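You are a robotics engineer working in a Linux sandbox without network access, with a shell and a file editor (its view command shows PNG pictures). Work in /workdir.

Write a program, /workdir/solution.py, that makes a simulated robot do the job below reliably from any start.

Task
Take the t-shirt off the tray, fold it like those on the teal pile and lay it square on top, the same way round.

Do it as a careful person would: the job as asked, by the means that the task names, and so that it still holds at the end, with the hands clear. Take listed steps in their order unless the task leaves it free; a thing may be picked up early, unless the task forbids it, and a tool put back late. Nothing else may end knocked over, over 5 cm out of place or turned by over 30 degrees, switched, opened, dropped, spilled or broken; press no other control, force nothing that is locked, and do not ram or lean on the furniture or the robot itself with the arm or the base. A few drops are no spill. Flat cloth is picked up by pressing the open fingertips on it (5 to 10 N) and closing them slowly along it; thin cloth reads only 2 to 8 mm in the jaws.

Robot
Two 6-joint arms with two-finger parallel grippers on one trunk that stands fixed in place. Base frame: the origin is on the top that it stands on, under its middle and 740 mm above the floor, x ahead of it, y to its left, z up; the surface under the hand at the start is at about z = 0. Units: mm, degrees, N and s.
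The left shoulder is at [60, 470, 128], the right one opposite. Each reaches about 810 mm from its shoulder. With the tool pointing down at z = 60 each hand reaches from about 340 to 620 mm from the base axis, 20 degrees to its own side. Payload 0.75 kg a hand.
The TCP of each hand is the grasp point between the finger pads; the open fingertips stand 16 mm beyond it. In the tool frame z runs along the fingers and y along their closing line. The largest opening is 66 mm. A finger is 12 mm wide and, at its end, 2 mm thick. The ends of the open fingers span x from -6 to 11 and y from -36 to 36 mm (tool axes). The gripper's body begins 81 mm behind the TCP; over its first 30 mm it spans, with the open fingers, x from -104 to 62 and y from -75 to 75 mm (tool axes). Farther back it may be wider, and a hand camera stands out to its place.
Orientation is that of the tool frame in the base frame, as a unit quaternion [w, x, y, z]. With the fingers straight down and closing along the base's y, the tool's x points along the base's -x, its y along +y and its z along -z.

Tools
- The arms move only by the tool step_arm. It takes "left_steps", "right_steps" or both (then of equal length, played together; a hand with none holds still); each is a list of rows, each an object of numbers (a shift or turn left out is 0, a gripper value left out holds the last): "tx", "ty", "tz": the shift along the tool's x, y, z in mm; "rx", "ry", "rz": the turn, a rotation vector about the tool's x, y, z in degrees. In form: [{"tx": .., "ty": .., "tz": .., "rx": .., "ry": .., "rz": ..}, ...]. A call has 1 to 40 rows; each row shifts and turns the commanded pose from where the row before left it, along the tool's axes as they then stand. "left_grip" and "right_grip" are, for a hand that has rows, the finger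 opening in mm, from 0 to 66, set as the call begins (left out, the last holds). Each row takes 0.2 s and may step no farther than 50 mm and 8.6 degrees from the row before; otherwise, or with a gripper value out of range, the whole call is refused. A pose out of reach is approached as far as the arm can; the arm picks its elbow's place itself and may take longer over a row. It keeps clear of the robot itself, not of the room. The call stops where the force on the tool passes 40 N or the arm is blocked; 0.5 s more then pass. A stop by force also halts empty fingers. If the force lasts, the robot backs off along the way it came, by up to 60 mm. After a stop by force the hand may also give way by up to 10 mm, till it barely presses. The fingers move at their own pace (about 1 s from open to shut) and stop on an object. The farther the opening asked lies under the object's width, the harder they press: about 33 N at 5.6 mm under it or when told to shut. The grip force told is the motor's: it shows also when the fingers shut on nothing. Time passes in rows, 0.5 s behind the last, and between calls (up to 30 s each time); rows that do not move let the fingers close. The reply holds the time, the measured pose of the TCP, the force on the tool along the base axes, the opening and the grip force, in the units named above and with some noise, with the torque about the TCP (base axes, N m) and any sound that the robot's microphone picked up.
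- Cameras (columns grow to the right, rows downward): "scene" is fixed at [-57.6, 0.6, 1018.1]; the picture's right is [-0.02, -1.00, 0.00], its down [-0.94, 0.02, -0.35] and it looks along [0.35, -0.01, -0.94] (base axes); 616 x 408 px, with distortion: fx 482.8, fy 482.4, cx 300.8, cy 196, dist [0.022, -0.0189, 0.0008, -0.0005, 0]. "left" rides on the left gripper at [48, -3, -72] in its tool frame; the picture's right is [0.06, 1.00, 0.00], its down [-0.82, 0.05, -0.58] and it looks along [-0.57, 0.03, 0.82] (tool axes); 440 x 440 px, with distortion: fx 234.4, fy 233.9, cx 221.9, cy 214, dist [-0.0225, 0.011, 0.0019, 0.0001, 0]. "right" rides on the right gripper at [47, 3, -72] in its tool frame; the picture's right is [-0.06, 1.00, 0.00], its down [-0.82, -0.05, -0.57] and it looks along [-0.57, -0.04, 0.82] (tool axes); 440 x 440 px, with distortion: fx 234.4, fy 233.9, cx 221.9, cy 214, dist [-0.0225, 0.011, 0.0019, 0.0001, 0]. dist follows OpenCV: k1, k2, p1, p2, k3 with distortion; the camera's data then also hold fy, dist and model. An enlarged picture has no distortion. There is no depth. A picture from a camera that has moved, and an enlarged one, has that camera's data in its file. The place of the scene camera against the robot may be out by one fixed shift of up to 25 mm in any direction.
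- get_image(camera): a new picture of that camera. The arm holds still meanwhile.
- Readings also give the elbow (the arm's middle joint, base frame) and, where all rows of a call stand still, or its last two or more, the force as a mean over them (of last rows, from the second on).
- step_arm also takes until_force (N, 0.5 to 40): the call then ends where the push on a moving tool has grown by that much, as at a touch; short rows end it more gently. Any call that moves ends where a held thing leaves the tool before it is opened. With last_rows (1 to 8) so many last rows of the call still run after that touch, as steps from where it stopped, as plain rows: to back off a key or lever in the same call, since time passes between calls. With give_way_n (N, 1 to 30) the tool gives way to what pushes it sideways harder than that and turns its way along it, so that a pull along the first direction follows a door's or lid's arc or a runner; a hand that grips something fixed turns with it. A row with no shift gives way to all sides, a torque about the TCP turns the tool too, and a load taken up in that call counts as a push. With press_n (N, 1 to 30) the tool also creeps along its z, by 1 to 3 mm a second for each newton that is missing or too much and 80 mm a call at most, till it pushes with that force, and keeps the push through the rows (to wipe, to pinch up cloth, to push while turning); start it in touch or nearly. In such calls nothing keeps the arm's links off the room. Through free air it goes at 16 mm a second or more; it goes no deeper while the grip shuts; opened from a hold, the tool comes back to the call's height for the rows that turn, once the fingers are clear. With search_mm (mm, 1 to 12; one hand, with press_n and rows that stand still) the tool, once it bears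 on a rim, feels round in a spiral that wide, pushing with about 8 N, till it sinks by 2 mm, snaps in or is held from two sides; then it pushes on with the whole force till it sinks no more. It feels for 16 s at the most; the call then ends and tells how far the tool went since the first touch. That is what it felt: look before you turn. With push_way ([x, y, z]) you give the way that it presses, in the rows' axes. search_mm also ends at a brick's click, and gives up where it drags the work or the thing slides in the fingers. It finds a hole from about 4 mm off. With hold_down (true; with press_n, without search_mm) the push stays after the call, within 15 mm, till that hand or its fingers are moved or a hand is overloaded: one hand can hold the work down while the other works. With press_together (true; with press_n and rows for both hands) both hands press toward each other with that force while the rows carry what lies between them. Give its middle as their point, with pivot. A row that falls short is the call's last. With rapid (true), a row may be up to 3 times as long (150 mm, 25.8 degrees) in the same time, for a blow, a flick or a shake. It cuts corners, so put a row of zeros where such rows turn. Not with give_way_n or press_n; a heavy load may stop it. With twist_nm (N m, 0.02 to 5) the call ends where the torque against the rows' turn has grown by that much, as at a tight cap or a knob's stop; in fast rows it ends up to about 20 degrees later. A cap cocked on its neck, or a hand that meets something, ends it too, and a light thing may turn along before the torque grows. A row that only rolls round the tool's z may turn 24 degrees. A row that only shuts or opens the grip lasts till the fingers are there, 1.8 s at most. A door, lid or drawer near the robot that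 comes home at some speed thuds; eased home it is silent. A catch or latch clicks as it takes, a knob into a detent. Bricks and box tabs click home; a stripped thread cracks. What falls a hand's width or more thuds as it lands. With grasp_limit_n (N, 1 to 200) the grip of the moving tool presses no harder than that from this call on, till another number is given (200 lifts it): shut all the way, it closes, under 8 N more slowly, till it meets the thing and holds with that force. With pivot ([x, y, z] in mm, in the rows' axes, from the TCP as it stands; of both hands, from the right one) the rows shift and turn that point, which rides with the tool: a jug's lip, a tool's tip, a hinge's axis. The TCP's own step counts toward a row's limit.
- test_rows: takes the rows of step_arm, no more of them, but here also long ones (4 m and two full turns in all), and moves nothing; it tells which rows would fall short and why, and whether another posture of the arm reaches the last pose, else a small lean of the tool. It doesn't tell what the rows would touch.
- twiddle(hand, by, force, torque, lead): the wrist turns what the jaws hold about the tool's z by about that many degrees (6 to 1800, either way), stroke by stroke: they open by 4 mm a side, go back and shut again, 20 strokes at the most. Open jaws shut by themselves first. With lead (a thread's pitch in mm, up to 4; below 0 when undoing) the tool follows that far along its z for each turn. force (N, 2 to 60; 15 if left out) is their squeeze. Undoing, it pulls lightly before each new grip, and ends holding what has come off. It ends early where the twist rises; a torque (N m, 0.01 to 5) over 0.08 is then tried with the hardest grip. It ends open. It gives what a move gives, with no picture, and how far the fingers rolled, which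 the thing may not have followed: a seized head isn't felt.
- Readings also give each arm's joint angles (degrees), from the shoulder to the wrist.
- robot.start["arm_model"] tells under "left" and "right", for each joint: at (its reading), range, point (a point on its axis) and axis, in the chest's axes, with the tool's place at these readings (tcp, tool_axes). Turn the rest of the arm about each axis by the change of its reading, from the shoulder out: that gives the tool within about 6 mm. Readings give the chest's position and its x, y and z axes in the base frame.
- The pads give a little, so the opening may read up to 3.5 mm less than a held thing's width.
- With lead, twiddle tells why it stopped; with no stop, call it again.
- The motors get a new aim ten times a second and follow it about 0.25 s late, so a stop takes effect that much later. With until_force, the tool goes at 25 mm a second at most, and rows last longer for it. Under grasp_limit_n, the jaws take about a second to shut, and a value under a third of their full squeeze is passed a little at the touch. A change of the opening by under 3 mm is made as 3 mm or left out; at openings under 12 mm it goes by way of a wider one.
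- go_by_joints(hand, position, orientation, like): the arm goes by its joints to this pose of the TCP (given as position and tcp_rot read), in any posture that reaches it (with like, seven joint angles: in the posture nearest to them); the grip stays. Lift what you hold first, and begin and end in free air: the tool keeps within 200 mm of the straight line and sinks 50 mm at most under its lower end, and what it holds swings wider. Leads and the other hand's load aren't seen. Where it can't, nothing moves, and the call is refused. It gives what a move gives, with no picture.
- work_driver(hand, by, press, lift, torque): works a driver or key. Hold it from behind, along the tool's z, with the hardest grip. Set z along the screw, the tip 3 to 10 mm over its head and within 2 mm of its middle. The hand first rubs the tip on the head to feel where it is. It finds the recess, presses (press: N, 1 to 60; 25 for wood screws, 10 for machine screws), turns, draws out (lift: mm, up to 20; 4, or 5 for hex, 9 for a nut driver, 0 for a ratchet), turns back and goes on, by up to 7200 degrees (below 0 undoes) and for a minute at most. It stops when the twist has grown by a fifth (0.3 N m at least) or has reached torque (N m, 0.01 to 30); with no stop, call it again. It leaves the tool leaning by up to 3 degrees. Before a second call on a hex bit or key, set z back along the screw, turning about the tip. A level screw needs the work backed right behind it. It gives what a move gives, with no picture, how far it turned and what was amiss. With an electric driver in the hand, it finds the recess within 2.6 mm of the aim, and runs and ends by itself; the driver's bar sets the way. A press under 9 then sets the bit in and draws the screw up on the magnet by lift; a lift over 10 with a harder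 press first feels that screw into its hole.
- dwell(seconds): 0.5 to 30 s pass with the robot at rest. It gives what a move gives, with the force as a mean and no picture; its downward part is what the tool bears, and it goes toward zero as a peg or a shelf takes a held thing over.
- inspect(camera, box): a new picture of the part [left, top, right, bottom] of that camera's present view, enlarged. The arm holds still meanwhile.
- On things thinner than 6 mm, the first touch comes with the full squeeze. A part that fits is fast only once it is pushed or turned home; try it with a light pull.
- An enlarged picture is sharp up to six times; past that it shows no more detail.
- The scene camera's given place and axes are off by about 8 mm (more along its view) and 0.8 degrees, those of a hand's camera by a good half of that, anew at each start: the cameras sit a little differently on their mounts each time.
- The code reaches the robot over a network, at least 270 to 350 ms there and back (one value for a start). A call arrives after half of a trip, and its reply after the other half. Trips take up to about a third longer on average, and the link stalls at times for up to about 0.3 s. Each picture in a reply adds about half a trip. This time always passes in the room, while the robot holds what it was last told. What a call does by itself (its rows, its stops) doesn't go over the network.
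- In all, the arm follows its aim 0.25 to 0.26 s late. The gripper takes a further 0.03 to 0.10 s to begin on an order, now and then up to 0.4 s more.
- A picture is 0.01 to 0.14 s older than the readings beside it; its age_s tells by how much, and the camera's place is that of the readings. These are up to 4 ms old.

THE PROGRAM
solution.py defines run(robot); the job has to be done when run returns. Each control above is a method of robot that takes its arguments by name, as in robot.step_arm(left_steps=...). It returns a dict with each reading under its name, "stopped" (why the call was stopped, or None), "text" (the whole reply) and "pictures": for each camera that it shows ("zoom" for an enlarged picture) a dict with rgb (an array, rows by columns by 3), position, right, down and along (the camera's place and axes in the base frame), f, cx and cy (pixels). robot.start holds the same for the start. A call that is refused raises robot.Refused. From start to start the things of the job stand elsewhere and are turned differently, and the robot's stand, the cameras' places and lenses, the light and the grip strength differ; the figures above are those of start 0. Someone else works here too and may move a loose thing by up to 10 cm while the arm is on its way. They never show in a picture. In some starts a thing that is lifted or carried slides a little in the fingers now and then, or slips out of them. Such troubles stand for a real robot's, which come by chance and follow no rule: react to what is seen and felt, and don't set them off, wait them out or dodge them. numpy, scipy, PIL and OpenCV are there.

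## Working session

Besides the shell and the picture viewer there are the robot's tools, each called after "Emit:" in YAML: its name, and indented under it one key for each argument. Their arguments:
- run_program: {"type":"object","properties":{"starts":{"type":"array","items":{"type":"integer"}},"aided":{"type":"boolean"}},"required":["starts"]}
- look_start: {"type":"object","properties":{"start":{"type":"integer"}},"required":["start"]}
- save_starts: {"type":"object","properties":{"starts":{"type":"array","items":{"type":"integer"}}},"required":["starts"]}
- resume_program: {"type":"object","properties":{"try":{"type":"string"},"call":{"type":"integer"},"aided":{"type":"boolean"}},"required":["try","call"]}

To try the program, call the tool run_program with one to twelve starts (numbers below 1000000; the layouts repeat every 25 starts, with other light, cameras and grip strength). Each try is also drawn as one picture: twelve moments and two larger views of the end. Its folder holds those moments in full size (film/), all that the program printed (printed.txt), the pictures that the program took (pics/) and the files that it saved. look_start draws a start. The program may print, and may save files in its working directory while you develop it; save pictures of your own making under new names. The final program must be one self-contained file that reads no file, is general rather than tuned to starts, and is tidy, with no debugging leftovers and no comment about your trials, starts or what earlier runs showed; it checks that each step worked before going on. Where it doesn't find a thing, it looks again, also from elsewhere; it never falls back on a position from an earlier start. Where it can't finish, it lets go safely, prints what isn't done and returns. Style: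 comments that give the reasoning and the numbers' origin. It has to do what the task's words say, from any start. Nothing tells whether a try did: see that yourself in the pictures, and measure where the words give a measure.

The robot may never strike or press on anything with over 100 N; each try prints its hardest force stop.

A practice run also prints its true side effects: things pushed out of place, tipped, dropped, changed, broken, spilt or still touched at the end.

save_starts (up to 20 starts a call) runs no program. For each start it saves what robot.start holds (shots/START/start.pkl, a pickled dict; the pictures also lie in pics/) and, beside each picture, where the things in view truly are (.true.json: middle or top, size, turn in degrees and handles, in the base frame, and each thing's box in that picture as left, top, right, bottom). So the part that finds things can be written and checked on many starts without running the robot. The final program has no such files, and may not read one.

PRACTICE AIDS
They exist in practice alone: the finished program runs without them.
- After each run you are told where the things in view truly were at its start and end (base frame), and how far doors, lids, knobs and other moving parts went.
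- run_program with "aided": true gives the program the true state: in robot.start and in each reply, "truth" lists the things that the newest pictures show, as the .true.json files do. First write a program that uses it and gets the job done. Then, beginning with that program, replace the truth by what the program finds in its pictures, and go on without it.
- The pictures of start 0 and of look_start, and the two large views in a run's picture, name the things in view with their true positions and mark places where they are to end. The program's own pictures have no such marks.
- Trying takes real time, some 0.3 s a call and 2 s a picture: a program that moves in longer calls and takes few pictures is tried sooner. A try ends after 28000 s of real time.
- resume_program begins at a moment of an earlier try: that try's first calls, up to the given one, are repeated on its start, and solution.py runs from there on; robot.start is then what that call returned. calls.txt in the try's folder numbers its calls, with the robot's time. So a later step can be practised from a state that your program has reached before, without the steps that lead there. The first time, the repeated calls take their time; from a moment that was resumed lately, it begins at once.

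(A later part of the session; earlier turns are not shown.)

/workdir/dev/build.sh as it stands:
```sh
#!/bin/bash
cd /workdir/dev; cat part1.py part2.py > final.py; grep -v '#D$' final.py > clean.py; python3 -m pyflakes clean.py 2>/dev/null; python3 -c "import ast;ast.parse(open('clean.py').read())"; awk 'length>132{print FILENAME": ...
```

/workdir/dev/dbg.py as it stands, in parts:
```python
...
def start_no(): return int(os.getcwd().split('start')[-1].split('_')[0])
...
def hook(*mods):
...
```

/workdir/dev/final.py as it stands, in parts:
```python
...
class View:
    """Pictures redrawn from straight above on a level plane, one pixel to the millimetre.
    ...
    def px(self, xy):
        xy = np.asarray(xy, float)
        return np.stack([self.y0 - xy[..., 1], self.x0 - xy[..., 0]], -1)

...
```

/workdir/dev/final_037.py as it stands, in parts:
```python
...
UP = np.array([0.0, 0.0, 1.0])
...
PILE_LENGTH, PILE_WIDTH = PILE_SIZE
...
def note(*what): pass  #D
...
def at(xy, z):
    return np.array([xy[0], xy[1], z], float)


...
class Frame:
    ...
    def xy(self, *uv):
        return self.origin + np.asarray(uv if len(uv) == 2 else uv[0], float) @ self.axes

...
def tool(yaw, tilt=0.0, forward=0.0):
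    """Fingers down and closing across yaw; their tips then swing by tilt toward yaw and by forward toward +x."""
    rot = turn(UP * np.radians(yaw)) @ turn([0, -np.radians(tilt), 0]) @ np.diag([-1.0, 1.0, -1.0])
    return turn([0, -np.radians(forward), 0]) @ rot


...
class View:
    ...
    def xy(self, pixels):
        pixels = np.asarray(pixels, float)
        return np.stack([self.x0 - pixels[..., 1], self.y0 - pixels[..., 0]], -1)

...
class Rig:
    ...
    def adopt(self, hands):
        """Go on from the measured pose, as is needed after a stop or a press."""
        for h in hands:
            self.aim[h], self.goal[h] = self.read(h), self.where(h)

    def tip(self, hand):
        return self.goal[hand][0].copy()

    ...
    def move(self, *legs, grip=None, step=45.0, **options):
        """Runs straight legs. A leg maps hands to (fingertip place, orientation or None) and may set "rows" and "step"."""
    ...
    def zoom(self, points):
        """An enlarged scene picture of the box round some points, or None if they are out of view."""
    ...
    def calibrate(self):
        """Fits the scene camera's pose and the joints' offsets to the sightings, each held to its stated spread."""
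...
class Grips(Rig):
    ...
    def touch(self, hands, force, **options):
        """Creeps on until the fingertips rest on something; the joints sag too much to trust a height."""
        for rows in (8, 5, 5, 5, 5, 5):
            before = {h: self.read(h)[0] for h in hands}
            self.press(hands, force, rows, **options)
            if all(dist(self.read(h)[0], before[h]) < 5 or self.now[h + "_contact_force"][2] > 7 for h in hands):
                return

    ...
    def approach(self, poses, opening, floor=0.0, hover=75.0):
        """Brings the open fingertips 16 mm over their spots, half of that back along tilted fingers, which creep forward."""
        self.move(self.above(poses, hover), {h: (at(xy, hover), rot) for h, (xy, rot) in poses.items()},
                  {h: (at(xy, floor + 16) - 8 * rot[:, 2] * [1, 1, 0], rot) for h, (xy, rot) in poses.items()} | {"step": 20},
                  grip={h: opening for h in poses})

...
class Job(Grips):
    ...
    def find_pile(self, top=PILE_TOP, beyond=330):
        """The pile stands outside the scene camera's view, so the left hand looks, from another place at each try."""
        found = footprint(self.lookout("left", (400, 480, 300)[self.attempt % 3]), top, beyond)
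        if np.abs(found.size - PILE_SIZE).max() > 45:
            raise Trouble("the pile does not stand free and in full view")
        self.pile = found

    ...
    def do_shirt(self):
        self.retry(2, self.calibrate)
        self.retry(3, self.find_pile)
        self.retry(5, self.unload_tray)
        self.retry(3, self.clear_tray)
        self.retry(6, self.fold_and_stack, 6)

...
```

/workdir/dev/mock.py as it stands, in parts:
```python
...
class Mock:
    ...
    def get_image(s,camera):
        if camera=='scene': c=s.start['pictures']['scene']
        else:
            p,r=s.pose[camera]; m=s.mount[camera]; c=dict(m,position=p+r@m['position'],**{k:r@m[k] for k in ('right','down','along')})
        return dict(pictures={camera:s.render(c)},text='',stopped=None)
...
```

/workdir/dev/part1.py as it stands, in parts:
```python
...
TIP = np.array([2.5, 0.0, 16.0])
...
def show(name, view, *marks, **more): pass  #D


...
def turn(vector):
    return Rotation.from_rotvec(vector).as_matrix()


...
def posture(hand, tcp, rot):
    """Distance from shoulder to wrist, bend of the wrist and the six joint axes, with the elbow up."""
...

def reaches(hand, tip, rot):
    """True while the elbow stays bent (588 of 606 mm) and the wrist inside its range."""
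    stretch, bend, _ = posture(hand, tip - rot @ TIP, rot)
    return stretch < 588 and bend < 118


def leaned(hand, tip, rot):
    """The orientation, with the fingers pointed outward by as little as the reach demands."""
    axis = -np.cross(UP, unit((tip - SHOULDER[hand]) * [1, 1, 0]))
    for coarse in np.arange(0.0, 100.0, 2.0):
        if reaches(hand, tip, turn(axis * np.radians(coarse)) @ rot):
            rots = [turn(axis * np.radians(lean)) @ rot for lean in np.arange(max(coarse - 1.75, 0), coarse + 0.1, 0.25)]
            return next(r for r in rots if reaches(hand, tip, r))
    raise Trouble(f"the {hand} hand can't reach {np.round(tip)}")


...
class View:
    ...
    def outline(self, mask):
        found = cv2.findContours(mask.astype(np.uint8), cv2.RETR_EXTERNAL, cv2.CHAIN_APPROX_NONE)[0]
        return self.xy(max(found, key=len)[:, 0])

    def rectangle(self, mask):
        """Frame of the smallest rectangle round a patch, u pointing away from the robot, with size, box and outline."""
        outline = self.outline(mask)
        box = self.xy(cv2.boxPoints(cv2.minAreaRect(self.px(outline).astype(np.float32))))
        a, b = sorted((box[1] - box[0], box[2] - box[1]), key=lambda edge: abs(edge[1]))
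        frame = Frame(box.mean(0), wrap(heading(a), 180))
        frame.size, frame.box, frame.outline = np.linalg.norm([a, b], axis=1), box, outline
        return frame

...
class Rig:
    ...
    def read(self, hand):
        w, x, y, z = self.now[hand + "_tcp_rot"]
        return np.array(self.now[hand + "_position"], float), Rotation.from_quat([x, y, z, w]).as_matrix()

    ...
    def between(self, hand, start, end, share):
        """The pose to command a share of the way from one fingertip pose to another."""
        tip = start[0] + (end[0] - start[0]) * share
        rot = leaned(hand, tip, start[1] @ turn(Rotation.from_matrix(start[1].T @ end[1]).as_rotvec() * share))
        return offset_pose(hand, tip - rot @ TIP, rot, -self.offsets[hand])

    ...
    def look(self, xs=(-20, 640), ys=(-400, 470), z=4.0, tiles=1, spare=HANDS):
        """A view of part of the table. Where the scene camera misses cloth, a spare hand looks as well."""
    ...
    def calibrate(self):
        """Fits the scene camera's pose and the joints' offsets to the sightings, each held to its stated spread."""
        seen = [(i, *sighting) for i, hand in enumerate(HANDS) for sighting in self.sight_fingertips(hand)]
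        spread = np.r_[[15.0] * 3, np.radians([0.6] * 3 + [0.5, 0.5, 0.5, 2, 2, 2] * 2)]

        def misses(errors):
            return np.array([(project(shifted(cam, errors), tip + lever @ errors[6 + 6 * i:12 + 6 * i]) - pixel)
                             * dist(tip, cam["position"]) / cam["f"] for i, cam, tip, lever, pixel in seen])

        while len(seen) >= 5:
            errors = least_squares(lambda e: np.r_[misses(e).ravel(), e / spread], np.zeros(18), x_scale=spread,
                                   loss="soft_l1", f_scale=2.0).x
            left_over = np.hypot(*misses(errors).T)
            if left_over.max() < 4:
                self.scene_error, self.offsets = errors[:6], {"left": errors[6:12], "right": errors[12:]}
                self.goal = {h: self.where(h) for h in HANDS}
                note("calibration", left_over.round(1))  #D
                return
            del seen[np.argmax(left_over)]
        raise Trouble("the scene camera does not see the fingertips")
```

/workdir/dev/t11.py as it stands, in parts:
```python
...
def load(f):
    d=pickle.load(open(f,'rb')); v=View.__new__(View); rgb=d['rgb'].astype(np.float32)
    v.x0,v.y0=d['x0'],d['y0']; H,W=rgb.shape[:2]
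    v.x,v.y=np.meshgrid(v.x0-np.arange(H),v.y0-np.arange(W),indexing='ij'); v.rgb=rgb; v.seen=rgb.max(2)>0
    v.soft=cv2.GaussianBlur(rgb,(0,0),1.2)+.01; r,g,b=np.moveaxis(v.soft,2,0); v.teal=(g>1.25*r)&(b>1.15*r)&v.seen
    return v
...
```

```bash
cd /workdir; cat > solution.py <<'EOF'
import os,sys,traceback; sys.path.insert(0,'/workdir/dev')
import final_037 as final,dbg
from final_037 import *
dbg.hook(final)
call=Job.call
def logged(j,name,**k):
    r=call(j,name,**k)
    if name=='step_arm' and dbg.start_no()==160: dbg.note('J',r['left_joint angles'],r['right_joint angles'])
    if dbg.start_no()==160 and j.n>41: raise RuntimeError('late')
    return r
Job.call=logged
def run(robot):
    try: go(robot)
    except Exception: dbg.note(traceback.format_exc()[-300:])
def go(robot):
    j=Job(robot); k=dbg.start_no()
    if k==160: return j.do_shirt()
    j.calibrate(); j.attempt=0; j.find_pile()
    dz0,dz1,tilt=[(4,10,12),(2,2,12),(4,4,25),(14,14,12),(4,4,0),(4,10,12)][k%6]; dbg.note('VAR',dz0,dz1,tilt)
    rot=tool(-90,tilt); start=j.pile.xy(0,PILE_WIDTH/2+45)
    j.approach({'left':(start,rot)},66,hover=170)
    j.touch(['left'],2,push_way=(j.aim['left'][1].T@-UP).tolist()); j.adopt(['left'])
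    z=j.tip('left')[2]; j.move({'left':(at(start,z+dz0),rot)})
    try:
        for y in (560,470,410,360,330,300,275):
            j.move({'left':([start[0],y,z+dz0+(dz1-dz0)*(735-y)/460],rot)},step=15)
    finally:
        cam=j.zoom([[320+a,260+b,20] for a in (-150,150) for b in (-150,150)]); cv2.imwrite('dbg/end.jpg',cam['rgb'][:,:,::-1])
        cv2.imwrite('dbg/hand.jpg',robot.get_image(camera='left')['pictures']['left']['rgb'][:,:,::-1])
    j.move({'left':(j.tip('left')+[0,35,6],rot)}); j.touch(['left'],2,push_way=(j.aim['left'][1].T@-UP).tolist())
EOF
```

```text
(no output)
```

Emit:
run_program:
  starts: [160,153,157,167,161,162,164,165,148,150,151,158]
  aided: true

```text
start 160: the program ran to its end; ended at 78 s after 42 calls; force stops 0; side effects: club shirt is still touched; picture: runs/039_start160/film.png
truly, at the start (base frame, mm): teal t-shirt middle [298.0, -132.0, 32.0], its own corners (two of the hem, then the upper outer ends) [[408.0, -153.0, 6.0], [282.0, -74.0, 5.0], [289.0, -92.0, 24.0], [354.0, -201.0, 5.0]], the middle of its top edge [226.0, -131.0, 9.0], 21% lying open; folded teal t-shirt middle [321.0, 583.0, 31.0], turned 91.0 degrees; folded teal t-shirt middle [313.0, 578.0, 10.0], turned 89.0 degrees; laundry tray middle [295.0, -133.0, 11.0], turned 106.0 degrees
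truly, at the end (base frame, mm): teal t-shirt middle [325.0, -150.0, 224.0], its own corners (two of the hem, then the upper outer ends) [[356.0, -182.0, 164.0], [357.0, -116.0, 18.0], [303.0, -156.0, 53.0], [348.0, -196.0, 197.0]], the middle of its top edge [306.0, -153.0, 225.0], 11% lying open; folded teal t-shirt middle [321.0, 583.0, 31.0], turned 91.0 degrees; folded teal t-shirt middle [313.0, 578.0, 10.0], turned 89.0 degrees; laundry tray middle [295.0, -133.0, 11.0], turned 106.0 degrees
76 s, unload tray: an arm fell short of its way

start 153: the program ran to its end; ended at 87 s after 46 calls; force stops 1, the hardest at 40 N; side effects: club pile was pushed out of place; club pile is still touched; picture: runs/039_start153/film.png
truly, at the start (base frame, mm): teal t-shirt middle [271.0, -178.0, 32.0], its own corners (two of the hem, then the upper outer ends) [[347.0, -262.0, 6.0], [294.0, -122.0, 5.0], [288.0, -141.0, 24.0], [274.0, -267.0, 5.0]], the middle of its top edge [215.0, -134.0, 9.0], 21% lying open; folded teal t-shirt middle [321.0, 583.0, 31.0], turned 91.0 degrees; folded teal t-shirt middle [313.0, 578.0, 10.0], turned 89.0 degrees; laundry tray middle [268.0, -178.0, 11.0], turned 69.0 degrees
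truly, at the end (base frame, mm): teal t-shirt middle [271.0, -178.0, 32.0], its own corners (two of the hem, then the upper outer ends) [[347.0, -262.0, 6.0], [294.0, -122.0, 5.0], [288.0, -141.0, 24.0], [274.0, -267.0, 5.0]], the middle of its top edge [215.0, -134.0, 9.0], 21% lying open; folded teal t-shirt middle [329.0, 215.0, 10.0], turned 98.0 degrees; folded teal t-shirt middle [342.0, 199.0, 31.0], turned 101.0 degrees; laundry tray middle [268.0, -178.0, 11.0], turned 69.0 degrees

start 157: the program ran to its end; ended at 91 s after 49 calls; force stops 0; side effects: club pile was pushed out of place; picture: runs/039_start157/film.png
truly, at the start (base frame, mm): teal t-shirt middle [265.0, -204.0, 32.0], its own corners (two of the hem, then the upper outer ends) [[339.0, -289.0, 6.0], [290.0, -148.0, 5.0], [284.0, -167.0, 24.0], [266.0, -293.0, 5.0]], the middle of its top edge [211.0, -158.0, 9.0], 21% lying open; folded teal t-shirt middle [321.0, 583.0, 31.0], turned 91.0 degrees; folded teal t-shirt middle [313.0, 578.0, 10.0], turned 89.0 degrees; laundry tray middle [263.0, -203.0, 11.0], turned 67.0 degrees
truly, at the end (base frame, mm): teal t-shirt middle [265.0, -204.0, 32.0], its own corners (two of the hem, then the upper outer ends) [[339.0, -289.0, 6.0], [290.0, -148.0, 5.0], [284.0, -167.0, 24.0], [266.0, -293.0, 5.0]], the middle of its top edge [211.0, -158.0, 9.0], 21% lying open; folded teal t-shirt middle [317.0, 166.0, 10.0], turned 91.0 degrees; folded teal t-shirt middle [326.0, 163.0, 31.0], turned 92.0 degrees; laundry tray middle [263.0, -203.0, 11.0], turned 67.0 degrees

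start 167: the program ran to its end; ended at 89 s after 49 calls; force stops 0; side effects: club pile was pushed out of place; picture: runs/039_start167/film.png
truly, at the start (base frame, mm): teal t-shirt middle [287.0, -216.0, 32.0], its own corners (two of the hem, then the upper outer ends) [[397.0, -244.0, 6.0], [276.0, -156.0, 5.0], [281.0, -175.0, 24.0], [339.0, -288.0, 5.0]], the middle of its top edge [216.0, -210.0, 9.0], 21% lying open; folded teal t-shirt middle [321.0, 583.0, 31.0], turned 91.0 degrees; folded teal t-shirt middle [313.0, 578.0, 10.0], turned 89.0 degrees; laundry tray middle [285.0, -217.0, 11.0], turned 102.0 degrees
truly, at the end (base frame, mm): teal t-shirt middle [287.0, -216.0, 32.0], its own corners (two of the hem, then the upper outer ends) [[397.0, -244.0, 6.0], [276.0, -156.0, 5.0], [281.0, -175.0, 24.0], [339.0, -288.0, 5.0]], the middle of its top edge [216.0, -210.0, 9.0], 21% lying open; folded teal t-shirt middle [317.0, 171.0, 10.0], turned 93.0 degrees; folded teal t-shirt middle [328.0, 163.0, 31.0], turned 94.0 degrees; laundry tray middle [285.0, -217.0, 11.0], turned 102.0 degrees

start 161: the program ran to its end; ended at 91 s after 49 calls; force stops 0; side effects: club pile was pushed out of place; picture: runs/039_start161/film.png
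truly, at the start (base frame, mm): teal t-shirt middle [315.0, -205.0, 32.0], its own corners (two of the hem, then the upper outer ends) [[423.0, -237.0, 6.0], [306.0, -145.0, 5.0], [311.0, -164.0, 24.0], [364.0, -279.0, 5.0]], the middle of its top edge [245.0, -196.0, 9.0], 21% lying open; folded teal t-shirt middle [321.0, 583.0, 31.0], turned 91.0 degrees; folded teal t-shirt middle [313.0, 578.0, 10.0], turned 89.0 degrees; laundry tray middle [313.0, -206.0, 11.0], turned 100.0 degrees
truly, at the end (base frame, mm): teal t-shirt middle [315.0, -205.0, 32.0], its own corners (two of the hem, then the upper outer ends) [[423.0, -237.0, 6.0], [306.0, -145.0, 5.0], [311.0, -164.0, 24.0], [364.0, -279.0, 5.0]], the middle of its top edge [245.0, -196.0, 9.0], 21% lying open; folded teal t-shirt middle [310.0, 180.0, 10.0], turned 91.0 degrees; folded teal t-shirt middle [318.0, 170.0, 31.0], turned 91.0 degrees; laundry tray middle [313.0, -206.0, 11.0], turned 100.0 degrees

start 162: the program ran to its end; ended at 89 s after 49 calls; force stops 0; side effects: club pile was pushed out of place; picture: runs/039_start162/film.png
truly, at the start (base frame, mm): teal t-shirt middle [299.0, -127.0, 32.0], its own corners (two of the hem, then the upper outer ends) [[411.0, -143.0, 6.0], [282.0, -69.0, 5.0], [289.0, -87.0, 24.0], [358.0, -194.0, 5.0]], the middle of its top edge [228.0, -129.0, 9.0], 21% lying open; folded teal t-shirt middle [321.0, 583.0, 31.0], turned 91.0 degrees; folded teal t-shirt middle [313.0, 578.0, 10.0], turned 89.0 degrees
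truly, at the end (base frame, mm): teal t-shirt middle [299.0, -127.0, 32.0], its own corners (two of the hem, then the upper outer ends) [[411.0, -143.0, 6.0], [282.0, -69.0, 5.0], [289.0, -87.0, 24.0], [358.0, -194.0, 5.0]], the middle of its top edge [228.0, -129.0, 9.0], 21% lying open; folded teal t-shirt middle [312.0, 179.0, 10.0], turned 90.0 degrees; folded teal t-shirt middle [319.0, 172.0, 31.0], turned 91.0 degrees; laundry tray middle [297.0, -128.0, 11.0], turned 108.0 degrees

start 164: the program ran to its end; ended at 94 s after 49 calls; force stops 0; side effects: club pile was pushed out of place; picture: runs/039_start164/film.png
truly, at the start (base frame, mm): teal t-shirt middle [265.0, -196.0, 32.0], its own corners (two of the hem, then the upper outer ends) [[347.0, -274.0, 6.0], [284.0, -138.0, 5.0], [280.0, -157.0, 24.0], [275.0, -284.0, 5.0]], the middle of its top edge [206.0, -156.0, 9.0], 21% lying open; folded teal t-shirt middle [321.0, 583.0, 31.0], turned 91.0 degrees; folded teal t-shirt middle [313.0, 578.0, 10.0], turned 89.0 degrees; laundry tray middle [263.0, -196.0, 11.0], turned 73.0 degrees
truly, at the end (base frame, mm): teal t-shirt middle [265.0, -196.0, 32.0], its own corners (two of the hem, then the upper outer ends) [[347.0, -274.0, 6.0], [284.0, -138.0, 5.0], [280.0, -157.0, 24.0], [275.0, -284.0, 5.0]], the middle of its top edge [206.0, -156.0, 9.0], 21% lying open; folded teal t-shirt middle [325.0, 159.0, 10.0], turned 96.0 degrees; folded teal t-shirt middle [331.0, 157.0, 31.0], turned 96.0 degrees; laundry tray middle [263.0, -196.0, 11.0], turned 73.0 degrees

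start 165: the program ran to its end; ended at 86 s after 47 calls; force stops 1, the hardest at 40 N; side effects: club pile was pushed out of place; picture: runs/039_start165/film.png
truly, at the start (base frame, mm): teal t-shirt middle [272.0, -146.0, 32.0], its own corners (two of the hem, then the upper outer ends) [[367.0, -206.0, 6.0], [280.0, -86.0, 5.0], [279.0, -105.0, 24.0], [298.0, -231.0, 5.0]], the middle of its top edge [207.0, -118.0, 9.0], 21% lying open; folded teal t-shirt middle [321.0, 583.0, 31.0], turned 91.0 degrees; folded teal t-shirt middle [313.0, 578.0, 10.0], turned 89.0 degrees; laundry tray middle [270.0, -146.0, 11.0], turned 84.0 degrees
truly, at the end (base frame, mm): teal t-shirt middle [272.0, -146.0, 32.0], its own corners (two of the hem, then the upper outer ends) [[367.0, -206.0, 6.0], [280.0, -86.0, 5.0], [279.0, -105.0, 24.0], [298.0, -231.0, 5.0]], the middle of its top edge [207.0, -118.0, 9.0], 21% lying open; folded teal t-shirt middle [315.0, 194.0, 10.0], turned 94.0 degrees; folded teal t-shirt middle [328.0, 174.0, 31.0], turned 97.0 degrees; laundry tray middle [270.0, -146.0, 11.0], turned 84.0 degrees

start 148: the program ran to its end; ended at 94 s after 50 calls; force stops 0; side effects: club pile was pushed out of place; picture: runs/039_start148/film.png
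truly, at the start (base frame, mm): teal t-shirt middle [279.0, -197.0, 32.0], its own corners (two of the hem, then the upper outer ends) [[384.0, -238.0, 6.0], [276.0, -136.0, 5.0], [278.0, -155.0, 24.0], [321.0, -275.0, 5.0]], the middle of its top edge [209.0, -182.0, 9.0], 21% lying open; folded teal t-shirt middle [321.0, 583.0, 31.0], turned 91.0 degrees; folded teal t-shirt middle [313.0, 578.0, 10.0], turned 89.0 degrees; laundry tray middle [277.0, -197.0, 11.0], turned 95.0 degrees
truly, at the end (base frame, mm): teal t-shirt middle [279.0, -197.0, 32.0], its own corners (two of the hem, then the upper outer ends) [[384.0, -238.0, 6.0], [276.0, -136.0, 5.0], [278.0, -155.0, 24.0], [321.0, -275.0, 5.0]], the middle of its top edge [209.0, -182.0, 9.0], 21% lying open; folded teal t-shirt middle [302.0, 176.0, 10.0], turned 86.0 degrees; folded teal t-shirt middle [307.0, 156.0, 31.0], turned 88.0 degrees; laundry tray middle [277.0, -197.0, 11.0], turned 95.0 degrees

start 150: the program ran to its end; ended at 86 s after 49 calls; force stops 0; side effects: club pile was pushed out of place; picture: runs/039_start150/film.png
truly, at the start (base frame, mm): teal t-shirt middle [270.0, -184.0, 32.0], its own corners (two of the hem, then the upper outer ends) [[349.0, -265.0, 6.0], [291.0, -127.0, 5.0], [286.0, -146.0, 24.0], [277.0, -273.0, 5.0]], the middle of its top edge [213.0, -143.0, 9.0], 21% lying open; folded teal t-shirt middle [321.0, 583.0, 31.0], turned 91.0 degrees; folded teal t-shirt middle [313.0, 578.0, 10.0], turned 89.0 degrees; laundry tray middle [268.0, -184.0, 11.0], turned 71.0 degrees
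truly, at the end (base frame, mm): teal t-shirt middle [270.0, -184.0, 32.0], its own corners (two of the hem, then the upper outer ends) [[349.0, -265.0, 6.0], [291.0, -127.0, 5.0], [286.0, -146.0, 24.0], [277.0, -273.0, 5.0]], the middle of its top edge [213.0, -143.0, 9.0], 21% lying open; folded teal t-shirt middle [325.0, 166.0, 10.0], turned 95.0 degrees; folded teal t-shirt middle [336.0, 161.0, 31.0], turned 96.0 degrees; laundry tray middle [268.0, -184.0, 11.0], turned 71.0 degrees

start 151: the program ran to its end; ended at 92 s after 49 calls; force stops 0; side effects: club pile was pushed out of place; picture: runs/039_start151/film.png
truly, at the start (base frame, mm): teal t-shirt middle [311.0, -200.0, 32.0], its own corners (two of the hem, then the upper outer ends) [[416.0, -242.0, 6.0], [308.0, -139.0, 5.0], [311.0, -158.0, 24.0], [353.0, -278.0, 5.0]], the middle of its top edge [242.0, -184.0, 9.0], 21% lying open; folded teal t-shirt middle [321.0, 583.0, 31.0], turned 91.0 degrees; folded teal t-shirt middle [313.0, 578.0, 10.0], turned 89.0 degrees; laundry tray middle [309.0, -200.0, 11.0], turned 95.0 degrees
truly, at the end (base frame, mm): teal t-shirt middle [311.0, -200.0, 32.0], its own corners (two of the hem, then the upper outer ends) [[416.0, -242.0, 6.0], [308.0, -139.0, 5.0], [311.0, -158.0, 24.0], [353.0, -278.0, 5.0]], the middle of its top edge [242.0, -184.0, 9.0], 21% lying open; folded teal t-shirt middle [302.0, 174.0, 10.0], turned 89.0 degrees; folded teal t-shirt middle [307.0, 169.0, 31.0], turned 89.0 degrees; laundry tray middle [309.0, -200.0, 11.0], turned 95.0 degrees

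start 158: the program ran to its end; ended at 87 s after 49 calls; force stops 0; side effects: club pile was pushed out of place; picture: runs/039_start158/film.png
truly, at the start (base frame, mm): teal t-shirt middle [284.0, -135.0, 32.0], its own corners (two of the hem, then the upper outer ends) [[394.0, -162.0, 6.0], [272.0, -76.0, 5.0], [277.0, -95.0, 24.0], [337.0, -207.0, 5.0]], the middle of its top edge [213.0, -131.0, 9.0], 21% lying open; folded teal t-shirt middle [321.0, 583.0, 31.0], turned 91.0 degrees; folded teal t-shirt middle [313.0, 578.0, 10.0], turned 89.0 degrees; laundry tray middle [282.0, -136.0, 11.0], turned 103.0 degrees
truly, at the end (base frame, mm): teal t-shirt middle [284.0, -135.0, 32.0], its own corners (two of the hem, then the upper outer ends) [[394.0, -162.0, 6.0], [272.0, -76.0, 5.0], [277.0, -95.0, 24.0], [337.0, -207.0, 5.0]], the middle of its top edge [213.0, -131.0, 9.0], 21% lying open; folded teal t-shirt middle [316.0, 173.0, 31.0], turned 90.0 degrees; folded teal t-shirt middle [307.0, 170.0, 10.0], turned 91.0 degrees
```

```bash
cd /workdir; grep ' J ' runs/039_start160/log.txt | sed -E 's/ [0-9]+r\]/]/; s/\.[0-9]//g' | cut -c1-120; for s in 150 162 167 161 151 157 158 164 153 165 148; do echo "== $s $(grep VAR runs/039_start$s/log.txt | cut -d' ' -f4-)"; sed -n '/VAR/,$p' runs/039_start$s/log.txt | grep ' l \[' | tail -n +3 | sed -E 's/^.* l //; s/ +/ /g; s/\[ /[/g; s/ g6.*\/[0-9]+//; s/\.[0-9]//g; s/stops so far.*/STOP/' | tr '\n' '|'; echo; done; python3 - <<'EOF'
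import cv2,numpy as np
r=[]
for s in (153,165,148,167,150):
    a=cv2.imread(f'/workdir/runs/039_start{s}/dbg/end.jpg'); b=cv2.imread(f'/workdir/runs/039_start{s}/dbg/hand.jpg')
    r.append(np.vstack([cv2.resize(a,(380,380)),cv2.resize(b,(380,380))]))
cv2.imwrite('/workdir/v.png',np.hstack(r))
EOF
```

```text
[1 4s] J [3, 13, 0, 122, 55, 58, -123] [16, -24, 0, 94, -0, 110, 16]
[3 7s] J [29, 13, 0, 121, 62, 48, -116] [16, -24, 0, 94, -0, 110, 16]
[5 9s] J [33, 3, 0, 137, 64, 48, -124] [16, -24, 0, 94, -0, 110, 16]
[7 12s] J [21, 25, 0, 109, 88, 60, -129] [16, -24, 0, 94, -0, 110, 16]
[9 15s] J [-4, 22, 0, 112, 72, 79, -133] [16, -24, 0, 94, -0, 110, 16]
[11 18s] J [4, -7, 0, 129, 74, 76, -119] [16, -24, 0, 94, -0, 110, 16]
[13 24s] J [-16, -20, 0, 105, 0, 94, -16] [16, -24, 0, 94, -0, 110, 16]
[14 29s] J [-16, -20, 0, 105, 0, 94, -16] [22, 5, 0, 107, 49, 58, -91]
[16 31s] J [-16, -20, 0, 105, 0, 94, -16] [29, 3, 0, 111, 50, 59, -94]
[18 33s] J [-16, -20, 0, 105, 0, 94, -16] [33, -10, 0, 127, 50, 62, -99]
[20 36s] J [-16, -20, 0, 105, 0, 94, -16] [22, 17, 0, 106, 83, 60, -118]
[22 38s] J [-16, -20, 0, 105, 0, 94, -16] [13, 17, 0, 107, 79, 68, -120]
[24 41s] J [-16, -20, 0, 105, 0, 94, -16] [10, -6, 0, 128, 77, 70, -117]
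[26 46s] J [-16, -20, 0, 105, 0, 94, -16] [-16, -20, 0, 105, 0, 94, -16]
[28 49s] J [34, -37, 0, 101, -3, 120, 32] [-16, -20, 0, 105, 0, 94, -16]
[30 52s] J [36, -38, 0, 102, -12, 108, 31] [-16, -20, 0, 105, 0, 94, -16]
[32 56s] J [28, -34, 0, 102, -14, 93, 24] [-16, -20, 0, 105, 0, 94, -16]
[34 59s] J [-14, -20, 0, 105, -3, 97, -16] [-16, -20, 0, 105, 0, 94, -16]
[36 64s] J [-14, -20, 0, 105, -3, 98, -16] [51, 20, 0, 97, -1, 74, 3]
[37 66s] J [-14, -20, 0, 105, -3, 98, -16] [51, 21, 0, 99, -1, 71, 3]
[38 68s] J [-14, -20, 0, 105, -3, 98, -16] [51, 21, 0, 100, -1, 70, 3]
[39 70s] J [-14, -20, 0, 105, -3, 98, -16] [51, 21, 0, 100, -1, 69, 3]
[40 74s] J [-14, -20, 0, 105, -3, 98, -16] [51, 21, 0, 101, -2, 68, 3]
[41 76s] J [-14, -20, 0, 105, -3, 98, -16] [51, 17, 0, 46, -2, 125, 2]
[42 78s] J [-14, -20, 0, 105, -3, 98, -16] [51, 18, 0, 46, -2, 125, 2]
== 150 VAR 4 10 12
[324 738 6] F[2. 0 3]|[320 737 4. ] F[3. 3 -0]|[317 560 7] F[5 5. -1]|[317 471 7] F[6 3 0]|[316 412 9] F[3 1 -1]|[316 363 12] F[-7 6 8]|[317 334 13] F[-5 7 7]|[318 306 14] F[-10 10 17]|[319 282. 14] F[-5 8 7]|[319 309 13] F[5 -3 -2]|[318 310 11] F[3 -1 2]|
== 162 VAR 4 10 12
[316 736 7. ] F[1 1 3]|[314 734 4] F[7 7 4]|[311. 561. 4] F[6 5 -1]|[311 472 6] F[6 3 -1]|[311 412 7] F[5. 0 -1]|[309 363 11] F[-6 4 0]|[311 335 13] F[-5 6 7]|[312 305 14] F[-4 6 5]|[313 281 15] F[-6. 10 12]|[313. 308 12] F[6 -3 -3]|[313 310. 11] F[3 -1 1]|
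== 167 VAR 4 10 12
[318 740 7. ] F[-0 1 2. ]|[313 736 4] F[2 3 0. ]|[311 559 6] F[5 5 -2]|[311 471 7] F[7 3 -2]|[310 410 8] F[3 1 -2]|[311 363 12] F[-7 6 9. ]|[312 335 13] F[-6 7 8. ]|[312 305 15] F[-3 5 4]|[313 282. 16] F[-5 10 12]|[313 309 12] F[6. -2 -4]|[313 310 11] F[3 -2 1]|
== 161 VAR 4 10 12
[319 731 8] F[0 1 3]|[317 730 6] F[1 2 -0]|[315 560 5] F[5 4 -2. ]|[315 473 6] F[6 1 -1]|[317. 414. 9] F[7 1 -0]|[315 364 14] F[-4 5 6]|[316 336 15] F[-5 9 14]|[316 306 15] F[-3 7. 5]|[317 283 16] F[-4. 6 6]|[316 310 13] F[4 -2 -3]|[316 312 11] F[3 -1 1. ]|
== 151 VAR 2 2 12
[314 745 6] F[0 -0 3]|[311 744 6. ] F[-0 -0 1]|[309 563 4] F[5. 9 2]|[309 472 4] F[5 4. 0]|[309. 412 3] F[4 1 -0]|[306 362 5] F[-5 3 2]|[306 332 5] F[-4 3 0]|[306. 303 5] F[-4 4 2]|[307 279 5] F[-5 3 1]|[308 308 5] F[4 -2 -4. ]|[309 310 4] F[2 -1 1]|
== 157 VAR 2 2 12
[327 744 7] F[1 0 3]|[324 744 5] F[2 2 1]|[323 563 2. ] F[6 5 0]|[325 474 2] F[7 2 -0]|[323 411 2] F[3. 1 -0]|[322. 363 5] F[-6 2 1]|[322 333 5] F[-6 3 2]|[322 303 4] F[-6 3 1]|[323 279 4] F[-5 5 1. ]|[327. 309 5] F[7 -4. -3]|[326 310 3] F[4 -2 2]|
== 158 VAR 4 4 25
[330 746 9] F[0 0 8]|[329 745 9] F[8 13. 6]|[326 561 7] F[5 5 2. ]|[324. 471 7] F[6 3 -0]|[324 412 7. ] F[6 1 0. ]|[323. 361 7] F[2 0 -0]|[322. 333 8. ] F[-6 2 2]|[320 302 7] F[-5 3 1]|[320 278 6] F[-6 4 1]|[324 308 8] F[7 -2 -3]|[324 310 7] F[3 -1 1]|
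== 164 VAR 4 4 25
[306 736 3] F[0 2 4]|[304 733 0] F[4 9 6]|[304 561 3] F[3 9 7]|[307 471 5] F[0 9. 11]|[307 411 6] F[5. 6 8]|[306 361 8] F[-1 10 17]|[304 330 8] F[-6. 7 12]|[304 301 8] F[-7 11 14]|[305 277 9. ] F[-4 8 10]|[302 306 5] F[6 -1 -3]|[302 307. 5] F[2 -0 3]|
== 153 VAR 14 14 12
[319 743 6] F[1 1 3]|[313 738 6. ] F[2. 3 -3]|[314 564 17] F[5 8 5]|[316 475 19] F[6 6 2]|[316. 414 19] F[1 6 2]|[314 365 20] F[-6 10 17]|[314 336 21] F[-6 10 15]|[317 315 22] F[3 -1 0] STOP|
== 165 VAR 14 14 12
[320 739 7] F[0 1 3]|[314 734 8] F[-0 -0 -3]|[314 563 17] F[5 6 5]|[320 474 18] F[4 6 7]|[319 414 19] F[4 3 3]|[314 364 20] F[-5 8 13]|[314 334 21] F[-5 10 12]|[315 306 22] F[-4 10 13]|[317 288 23] F[1 -1 0. ] STOP|
== 148 VAR 4 4 0
[314 742 6] F[0. 0 2]|[315 743 4. ] F[-1 -0 8]|[314 742 4] F[0 -1 2]|[312 565 4] F[6 6 1]|[312 475 4] F[4 4 1]|[308 414 5] F[-3 4 1]|[309 364 5] F[-3 4 1]|[310 336 5] F[-4. 10 12]|[310. 307 5] F[-3 9 9]|[310 281 5] F[-5 9 8]|[309 308 4] F[5 -3 -2]|[310 310 3. ] F[-0 -0 8. ]|
```

View /workdir/v.png

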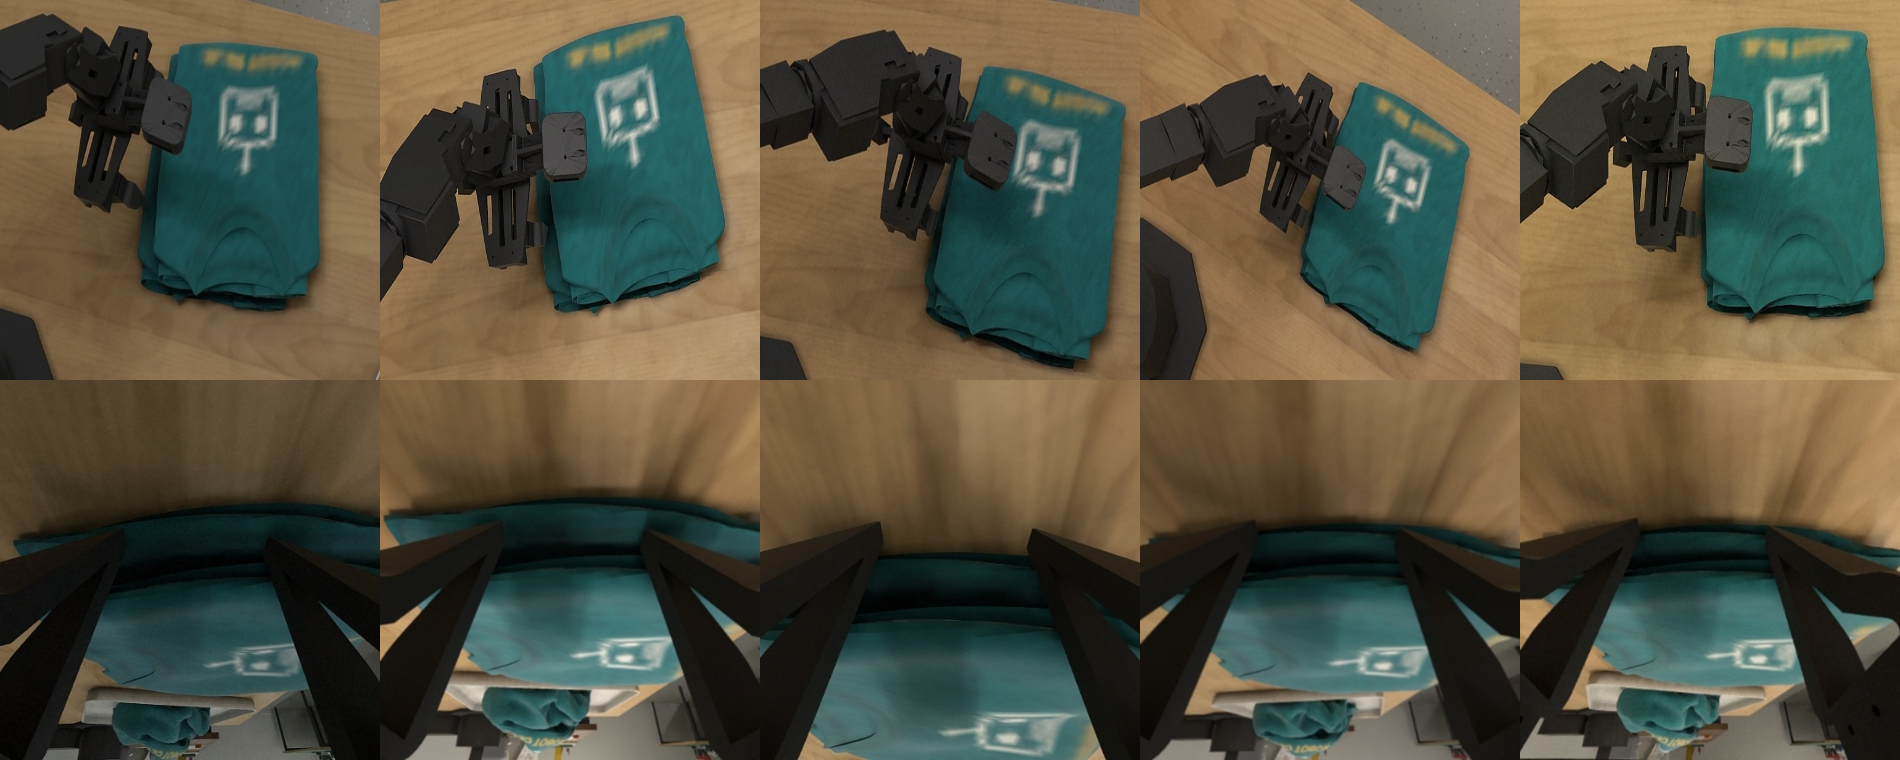

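```bash
cd /workdir/dev; cat > t15.py <<'EOF'
import sys,pickle; sys.path.insert(0,'/workdir/dev')
from final import *
ims=[]
for st in (160,10,11,12,13,14):
    s=pickle.load(open(f'/workdir/shots/{st}/start.pkl','rb'))
    v=View([s['pictures']['right']],0,(-50,650),(-900,-100)); im=v.rgb.astype(np.uint8).copy()
    for a in range(0,700,100):
        for b in range(-900,0,100): cv2.drawMarker(im,tuple(int(q) for q in v.px([a,b])),(255,0,0) if b==-500 else (255,255,255),0,10,2)
    ims.append(cv2.resize(im,None,fx=.6,fy=.6))
import glob
a=np.vstack([np.hstack(ims[:3]),np.hstack(ims[3:])])[:,:,::-1]
fs=sorted(glob.glob('/workdir/runs/037_start160/pics/*zoom*.png')); print([f.split('/')[-1] for f in fs[10:18]])
b=np.vstack([cv2.resize(cv2.imread(f),(420,420)) for f in fs[13:15]])
cv2.imwrite('/workdir/v.png',np.hstack([a,b]))
EOF
python3 t15.py; grep -h '] tray' /workdir/runs/037*/log.txt | cut -c1-80 | head -40
```

```text
['029_zoom.png', '031_zoom.png', '044_zoom.png', '071_zoom.png', '084_zoom.png', '094_zoom.png', '102_zoom.png', '103_zoom.png']
[73 139s 499r] tray [246.5 -80.4] -42.3 [268.3 339.9]
[74 139s 500r] tray [246.5 -80.6] -42.4 [268.8 340.1]
[44 88s 276r] tray [ 318.8 -206.9] 10.4 [335.1 263. ]
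[45 88s 277r] tray [ 318.8 -206.8] 10.4 [335.3 263. ]
[280 783s 3647r] tray [ 314.9 -211.5] 10.7 [335.  262.9]
[44 86s 269r] tray [ 297.9 -127.9] 18.4 [333.3 264.1]
[45 86s 270r] tray [ 298.  -127.9] 18.4 [333.3 264.1]
[254 677s 3161r] tray [ 300.3 -134.4] 16.4 [333.3 263.8]
[43 85s 223r] tray [ 302.7 -229.3] 12.0 [334. 265.]
[44 85s 224r] tray [ 302.7 -229.3] 12.0 [334.  265.1]
[44 92s 242r] tray [ 258.5 -190.8] -16.5 [333.2 263. ]
[45 92s 243r] tray [ 258.5 -190.8] -16.5 [333.2 263. ]
[196 497s 2272r] tray [ 252.  -195.5] -17.5 [333.4 263.2]
[43 87s 238r] tray [ 277.3 -142.9] -5.7 [332.4 262.4]
[44 87s 238r] tray [ 277.4 -143. ] -5.6 [332.3 262.5]
[176 450s 1884r] tray [ 276.8 -146.7] -5.1 [332.1 262.4]
[44 87s 230r] tray [ 296.2 -136.9] -16.9 [330.9 260.6]
[45 87s 231r] tray [ 296.2 -136.9] -16.9 [330.9 260.7]
[198 502s 2244r] tray [ 298.8 -143.5] -19.2 [330.7 260.6]
[43 86s 240r] tray [ 290.  -213.2] 12.2 [333.5 264.5]
[44 86s 240r] tray [ 290.  -213.2] 12.2 [333.6 264.4]
[294 717s 2990r] tray [ 290.4 -221.6] 13.4 [333.5 264.2]
[43 86s 230r] tray [ 300.4 -144.2] 3.8 [333.8 264.5]
[44 86s 230r] tray [ 300.5 -144.2] 3.8 [333.7 264.5]
[178 461s 2055r] tray [ 301.2 -153.4] 5.5 [333.9 264.5]
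[44 84s 243r] tray [ 262.  -164.9] 13.9 [333.8 265.5]
[45 84s 243r] tray [ 262.2 -164.6] 13.7 [333.7 265.7]
[180 438s 1810r] tray [ 276.8 -169.9] 6.1 [333.6 265.9]
[43 88s 244r] tray [ 271.6 -178.4] -1.0 [332.6 262.3]
[44 88s 245r] tray [ 271.6 -178.4] -1.0 [332.6 262.3]
[175 456s 1849r] tray [ 267.1 -183. ] -1.0 [332.6 262.1]
[44 89s 261r] tray [ 257.9 -156.1] 15.3 [332.4 263.1]
[45 89s 262r] tray [ 258.  -156.2] 15.3 [332.4 263. ]
```

View /workdir/v.png

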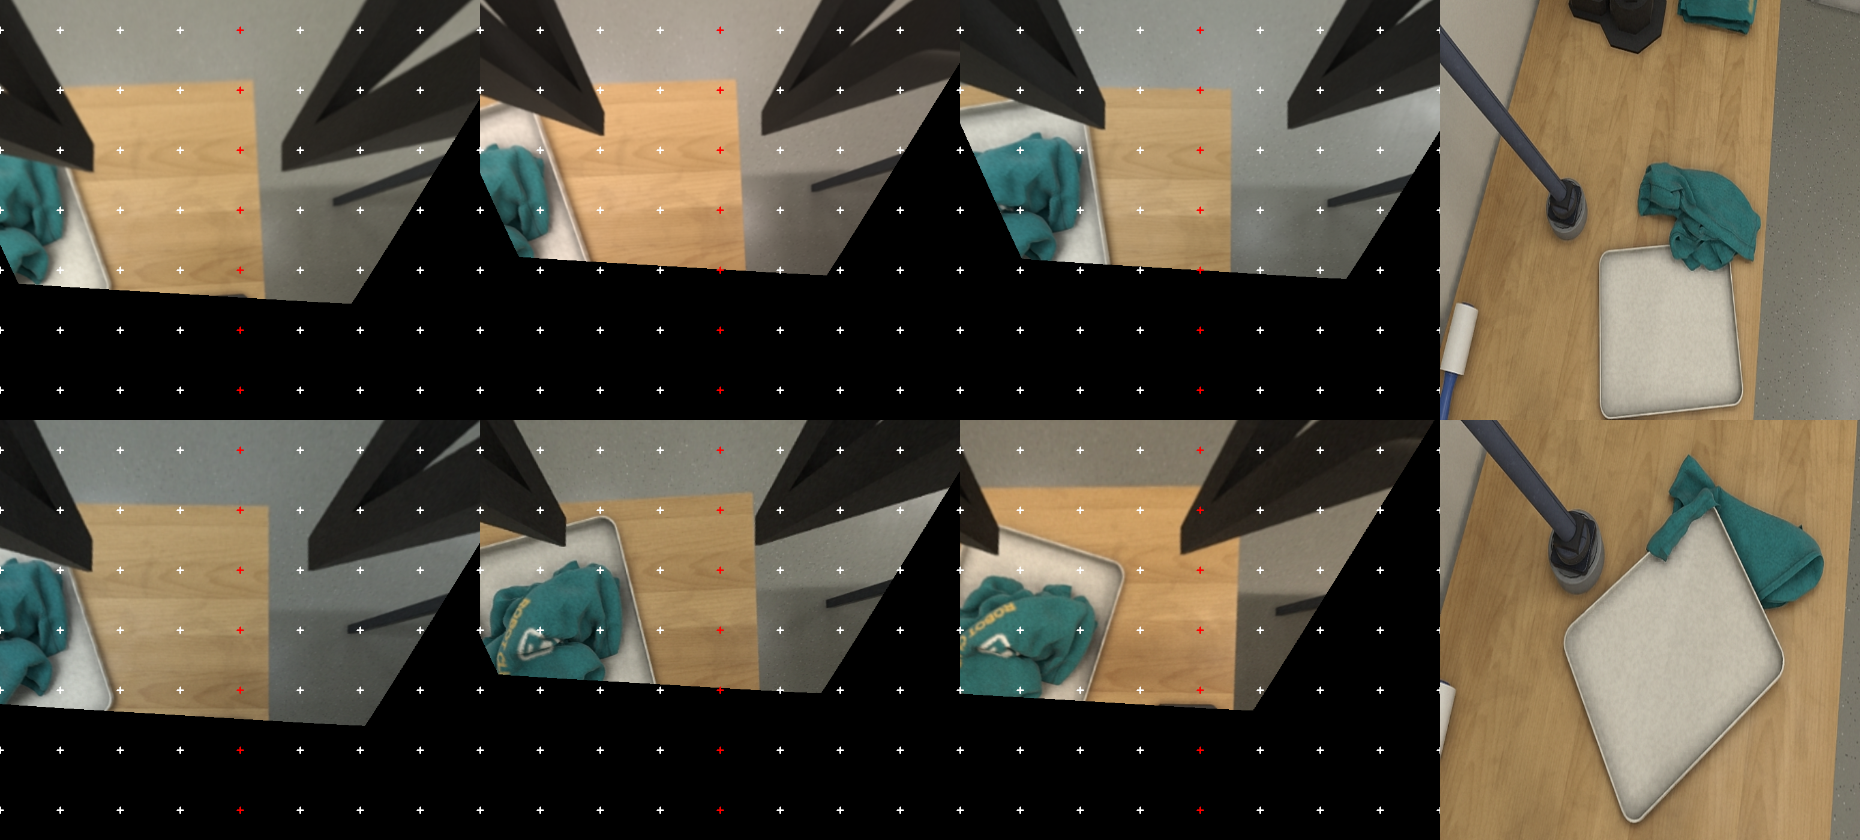

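```bash
cd /workdir/dev; python3 - <<'EOF'
def sub(path,*pairs):
    s=open(path).read()
    for a,b in pairs:
        assert s.count(a)==1,(s.count(a),a); s=s.replace(a,b)
    open(path,'w').write(s)
sub('part1.py',
('''def reaches(hand, tip, rot):
    """True while the elbow stays bent (588 of 606 mm) and the wrist inside its range."""
    stretch, bend, _ = posture(hand, tip - rot @ TIP, rot)
    return stretch < 588 and bend < 118


def leaned(hand, tip, rot):''','''def reaches(hand, tip, rot, most_bend=118.0):
    """True while the elbow stays bent (588 of 606 mm) and the wrist short of its end (126 degrees)."""
    stretch, bend, _ = posture(hand, tip - rot @ TIP, rot)
    return stretch < 588 and bend < most_bend


def leaned(hand, tip, rot, most_bend):'''),
('''        if reaches(hand, tip, turn(axis * np.radians(coarse)) @ rot):''','''        if reaches(hand, tip, turn(axis * np.radians(coarse)) @ rot, most_bend):'''),
('''if reaches(hand, tip, r))''','''if reaches(hand, tip, r, most_bend))'''),
('''        rot = leaned(hand, tip, start[1] @ turn(Rotation.from_matrix(start[1].T @ end[1]).as_rotvec() * share))
''','''        rot = start[1] @ turn(Rotation.from_matrix(start[1].T @ end[1]).as_rotvec() * share)
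        # A wrist that truly bends less than it reads comes to its end sooner.
        rot = leaned(hand, tip, rot, min(118, 120 + np.degrees(self.offsets[hand][4])))
'''),
('''note("calibration", left_over.round(1))''','''note("calibration", left_over.round(1), errors[:3], np.degrees(errors[3:]))'''),
('''        box = self.xy(cv2.boxPoints(cv2.minAreaRect(self.px(outline).astype(np.float32))))
''','''        box = self.xy(cv2.boxPoints(cv2.minAreaRect(cv2.findNonZero(mask.astype(np.uint8)))))
'''),
('''        outline = self.outline(mask)
        box''','''        box'''),
('''np.linalg.norm([a, b], axis=1), box, outline''','''np.linalg.norm([a, b], axis=1), box, self.outline(mask)'''),
)
EOF
./build.sh; cp final.py final_040.py; cat > ../solution.py <<'EOF'
import os,sys,traceback; sys.path.insert(0,'/workdir/dev')
import final_040 as final,dbg
from final_040 import *
dbg.hook(final)
def run(robot):
    try: go(robot)
    except Exception: dbg.note(traceback.format_exc()[-300:])
def go(robot):
    j=Job(robot); j.calibrate(); j.attempt=0
    v=j.look((20,560),(-560,160),z=20,spare=()); dbg.show('full',v)
    for p in ([333,-134,200],[333,-134,300],[333,-134,420],[420,90,380]):
        j.move({'right':(p,tool(50))}); dbg.note('J',j.now['right_joint angles'],'model',posture('right',*j.read('right'))[:2],'aim',posture('right',*j.aim['right'])[:2])
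EOF
```

```text
1315 clean.py
```

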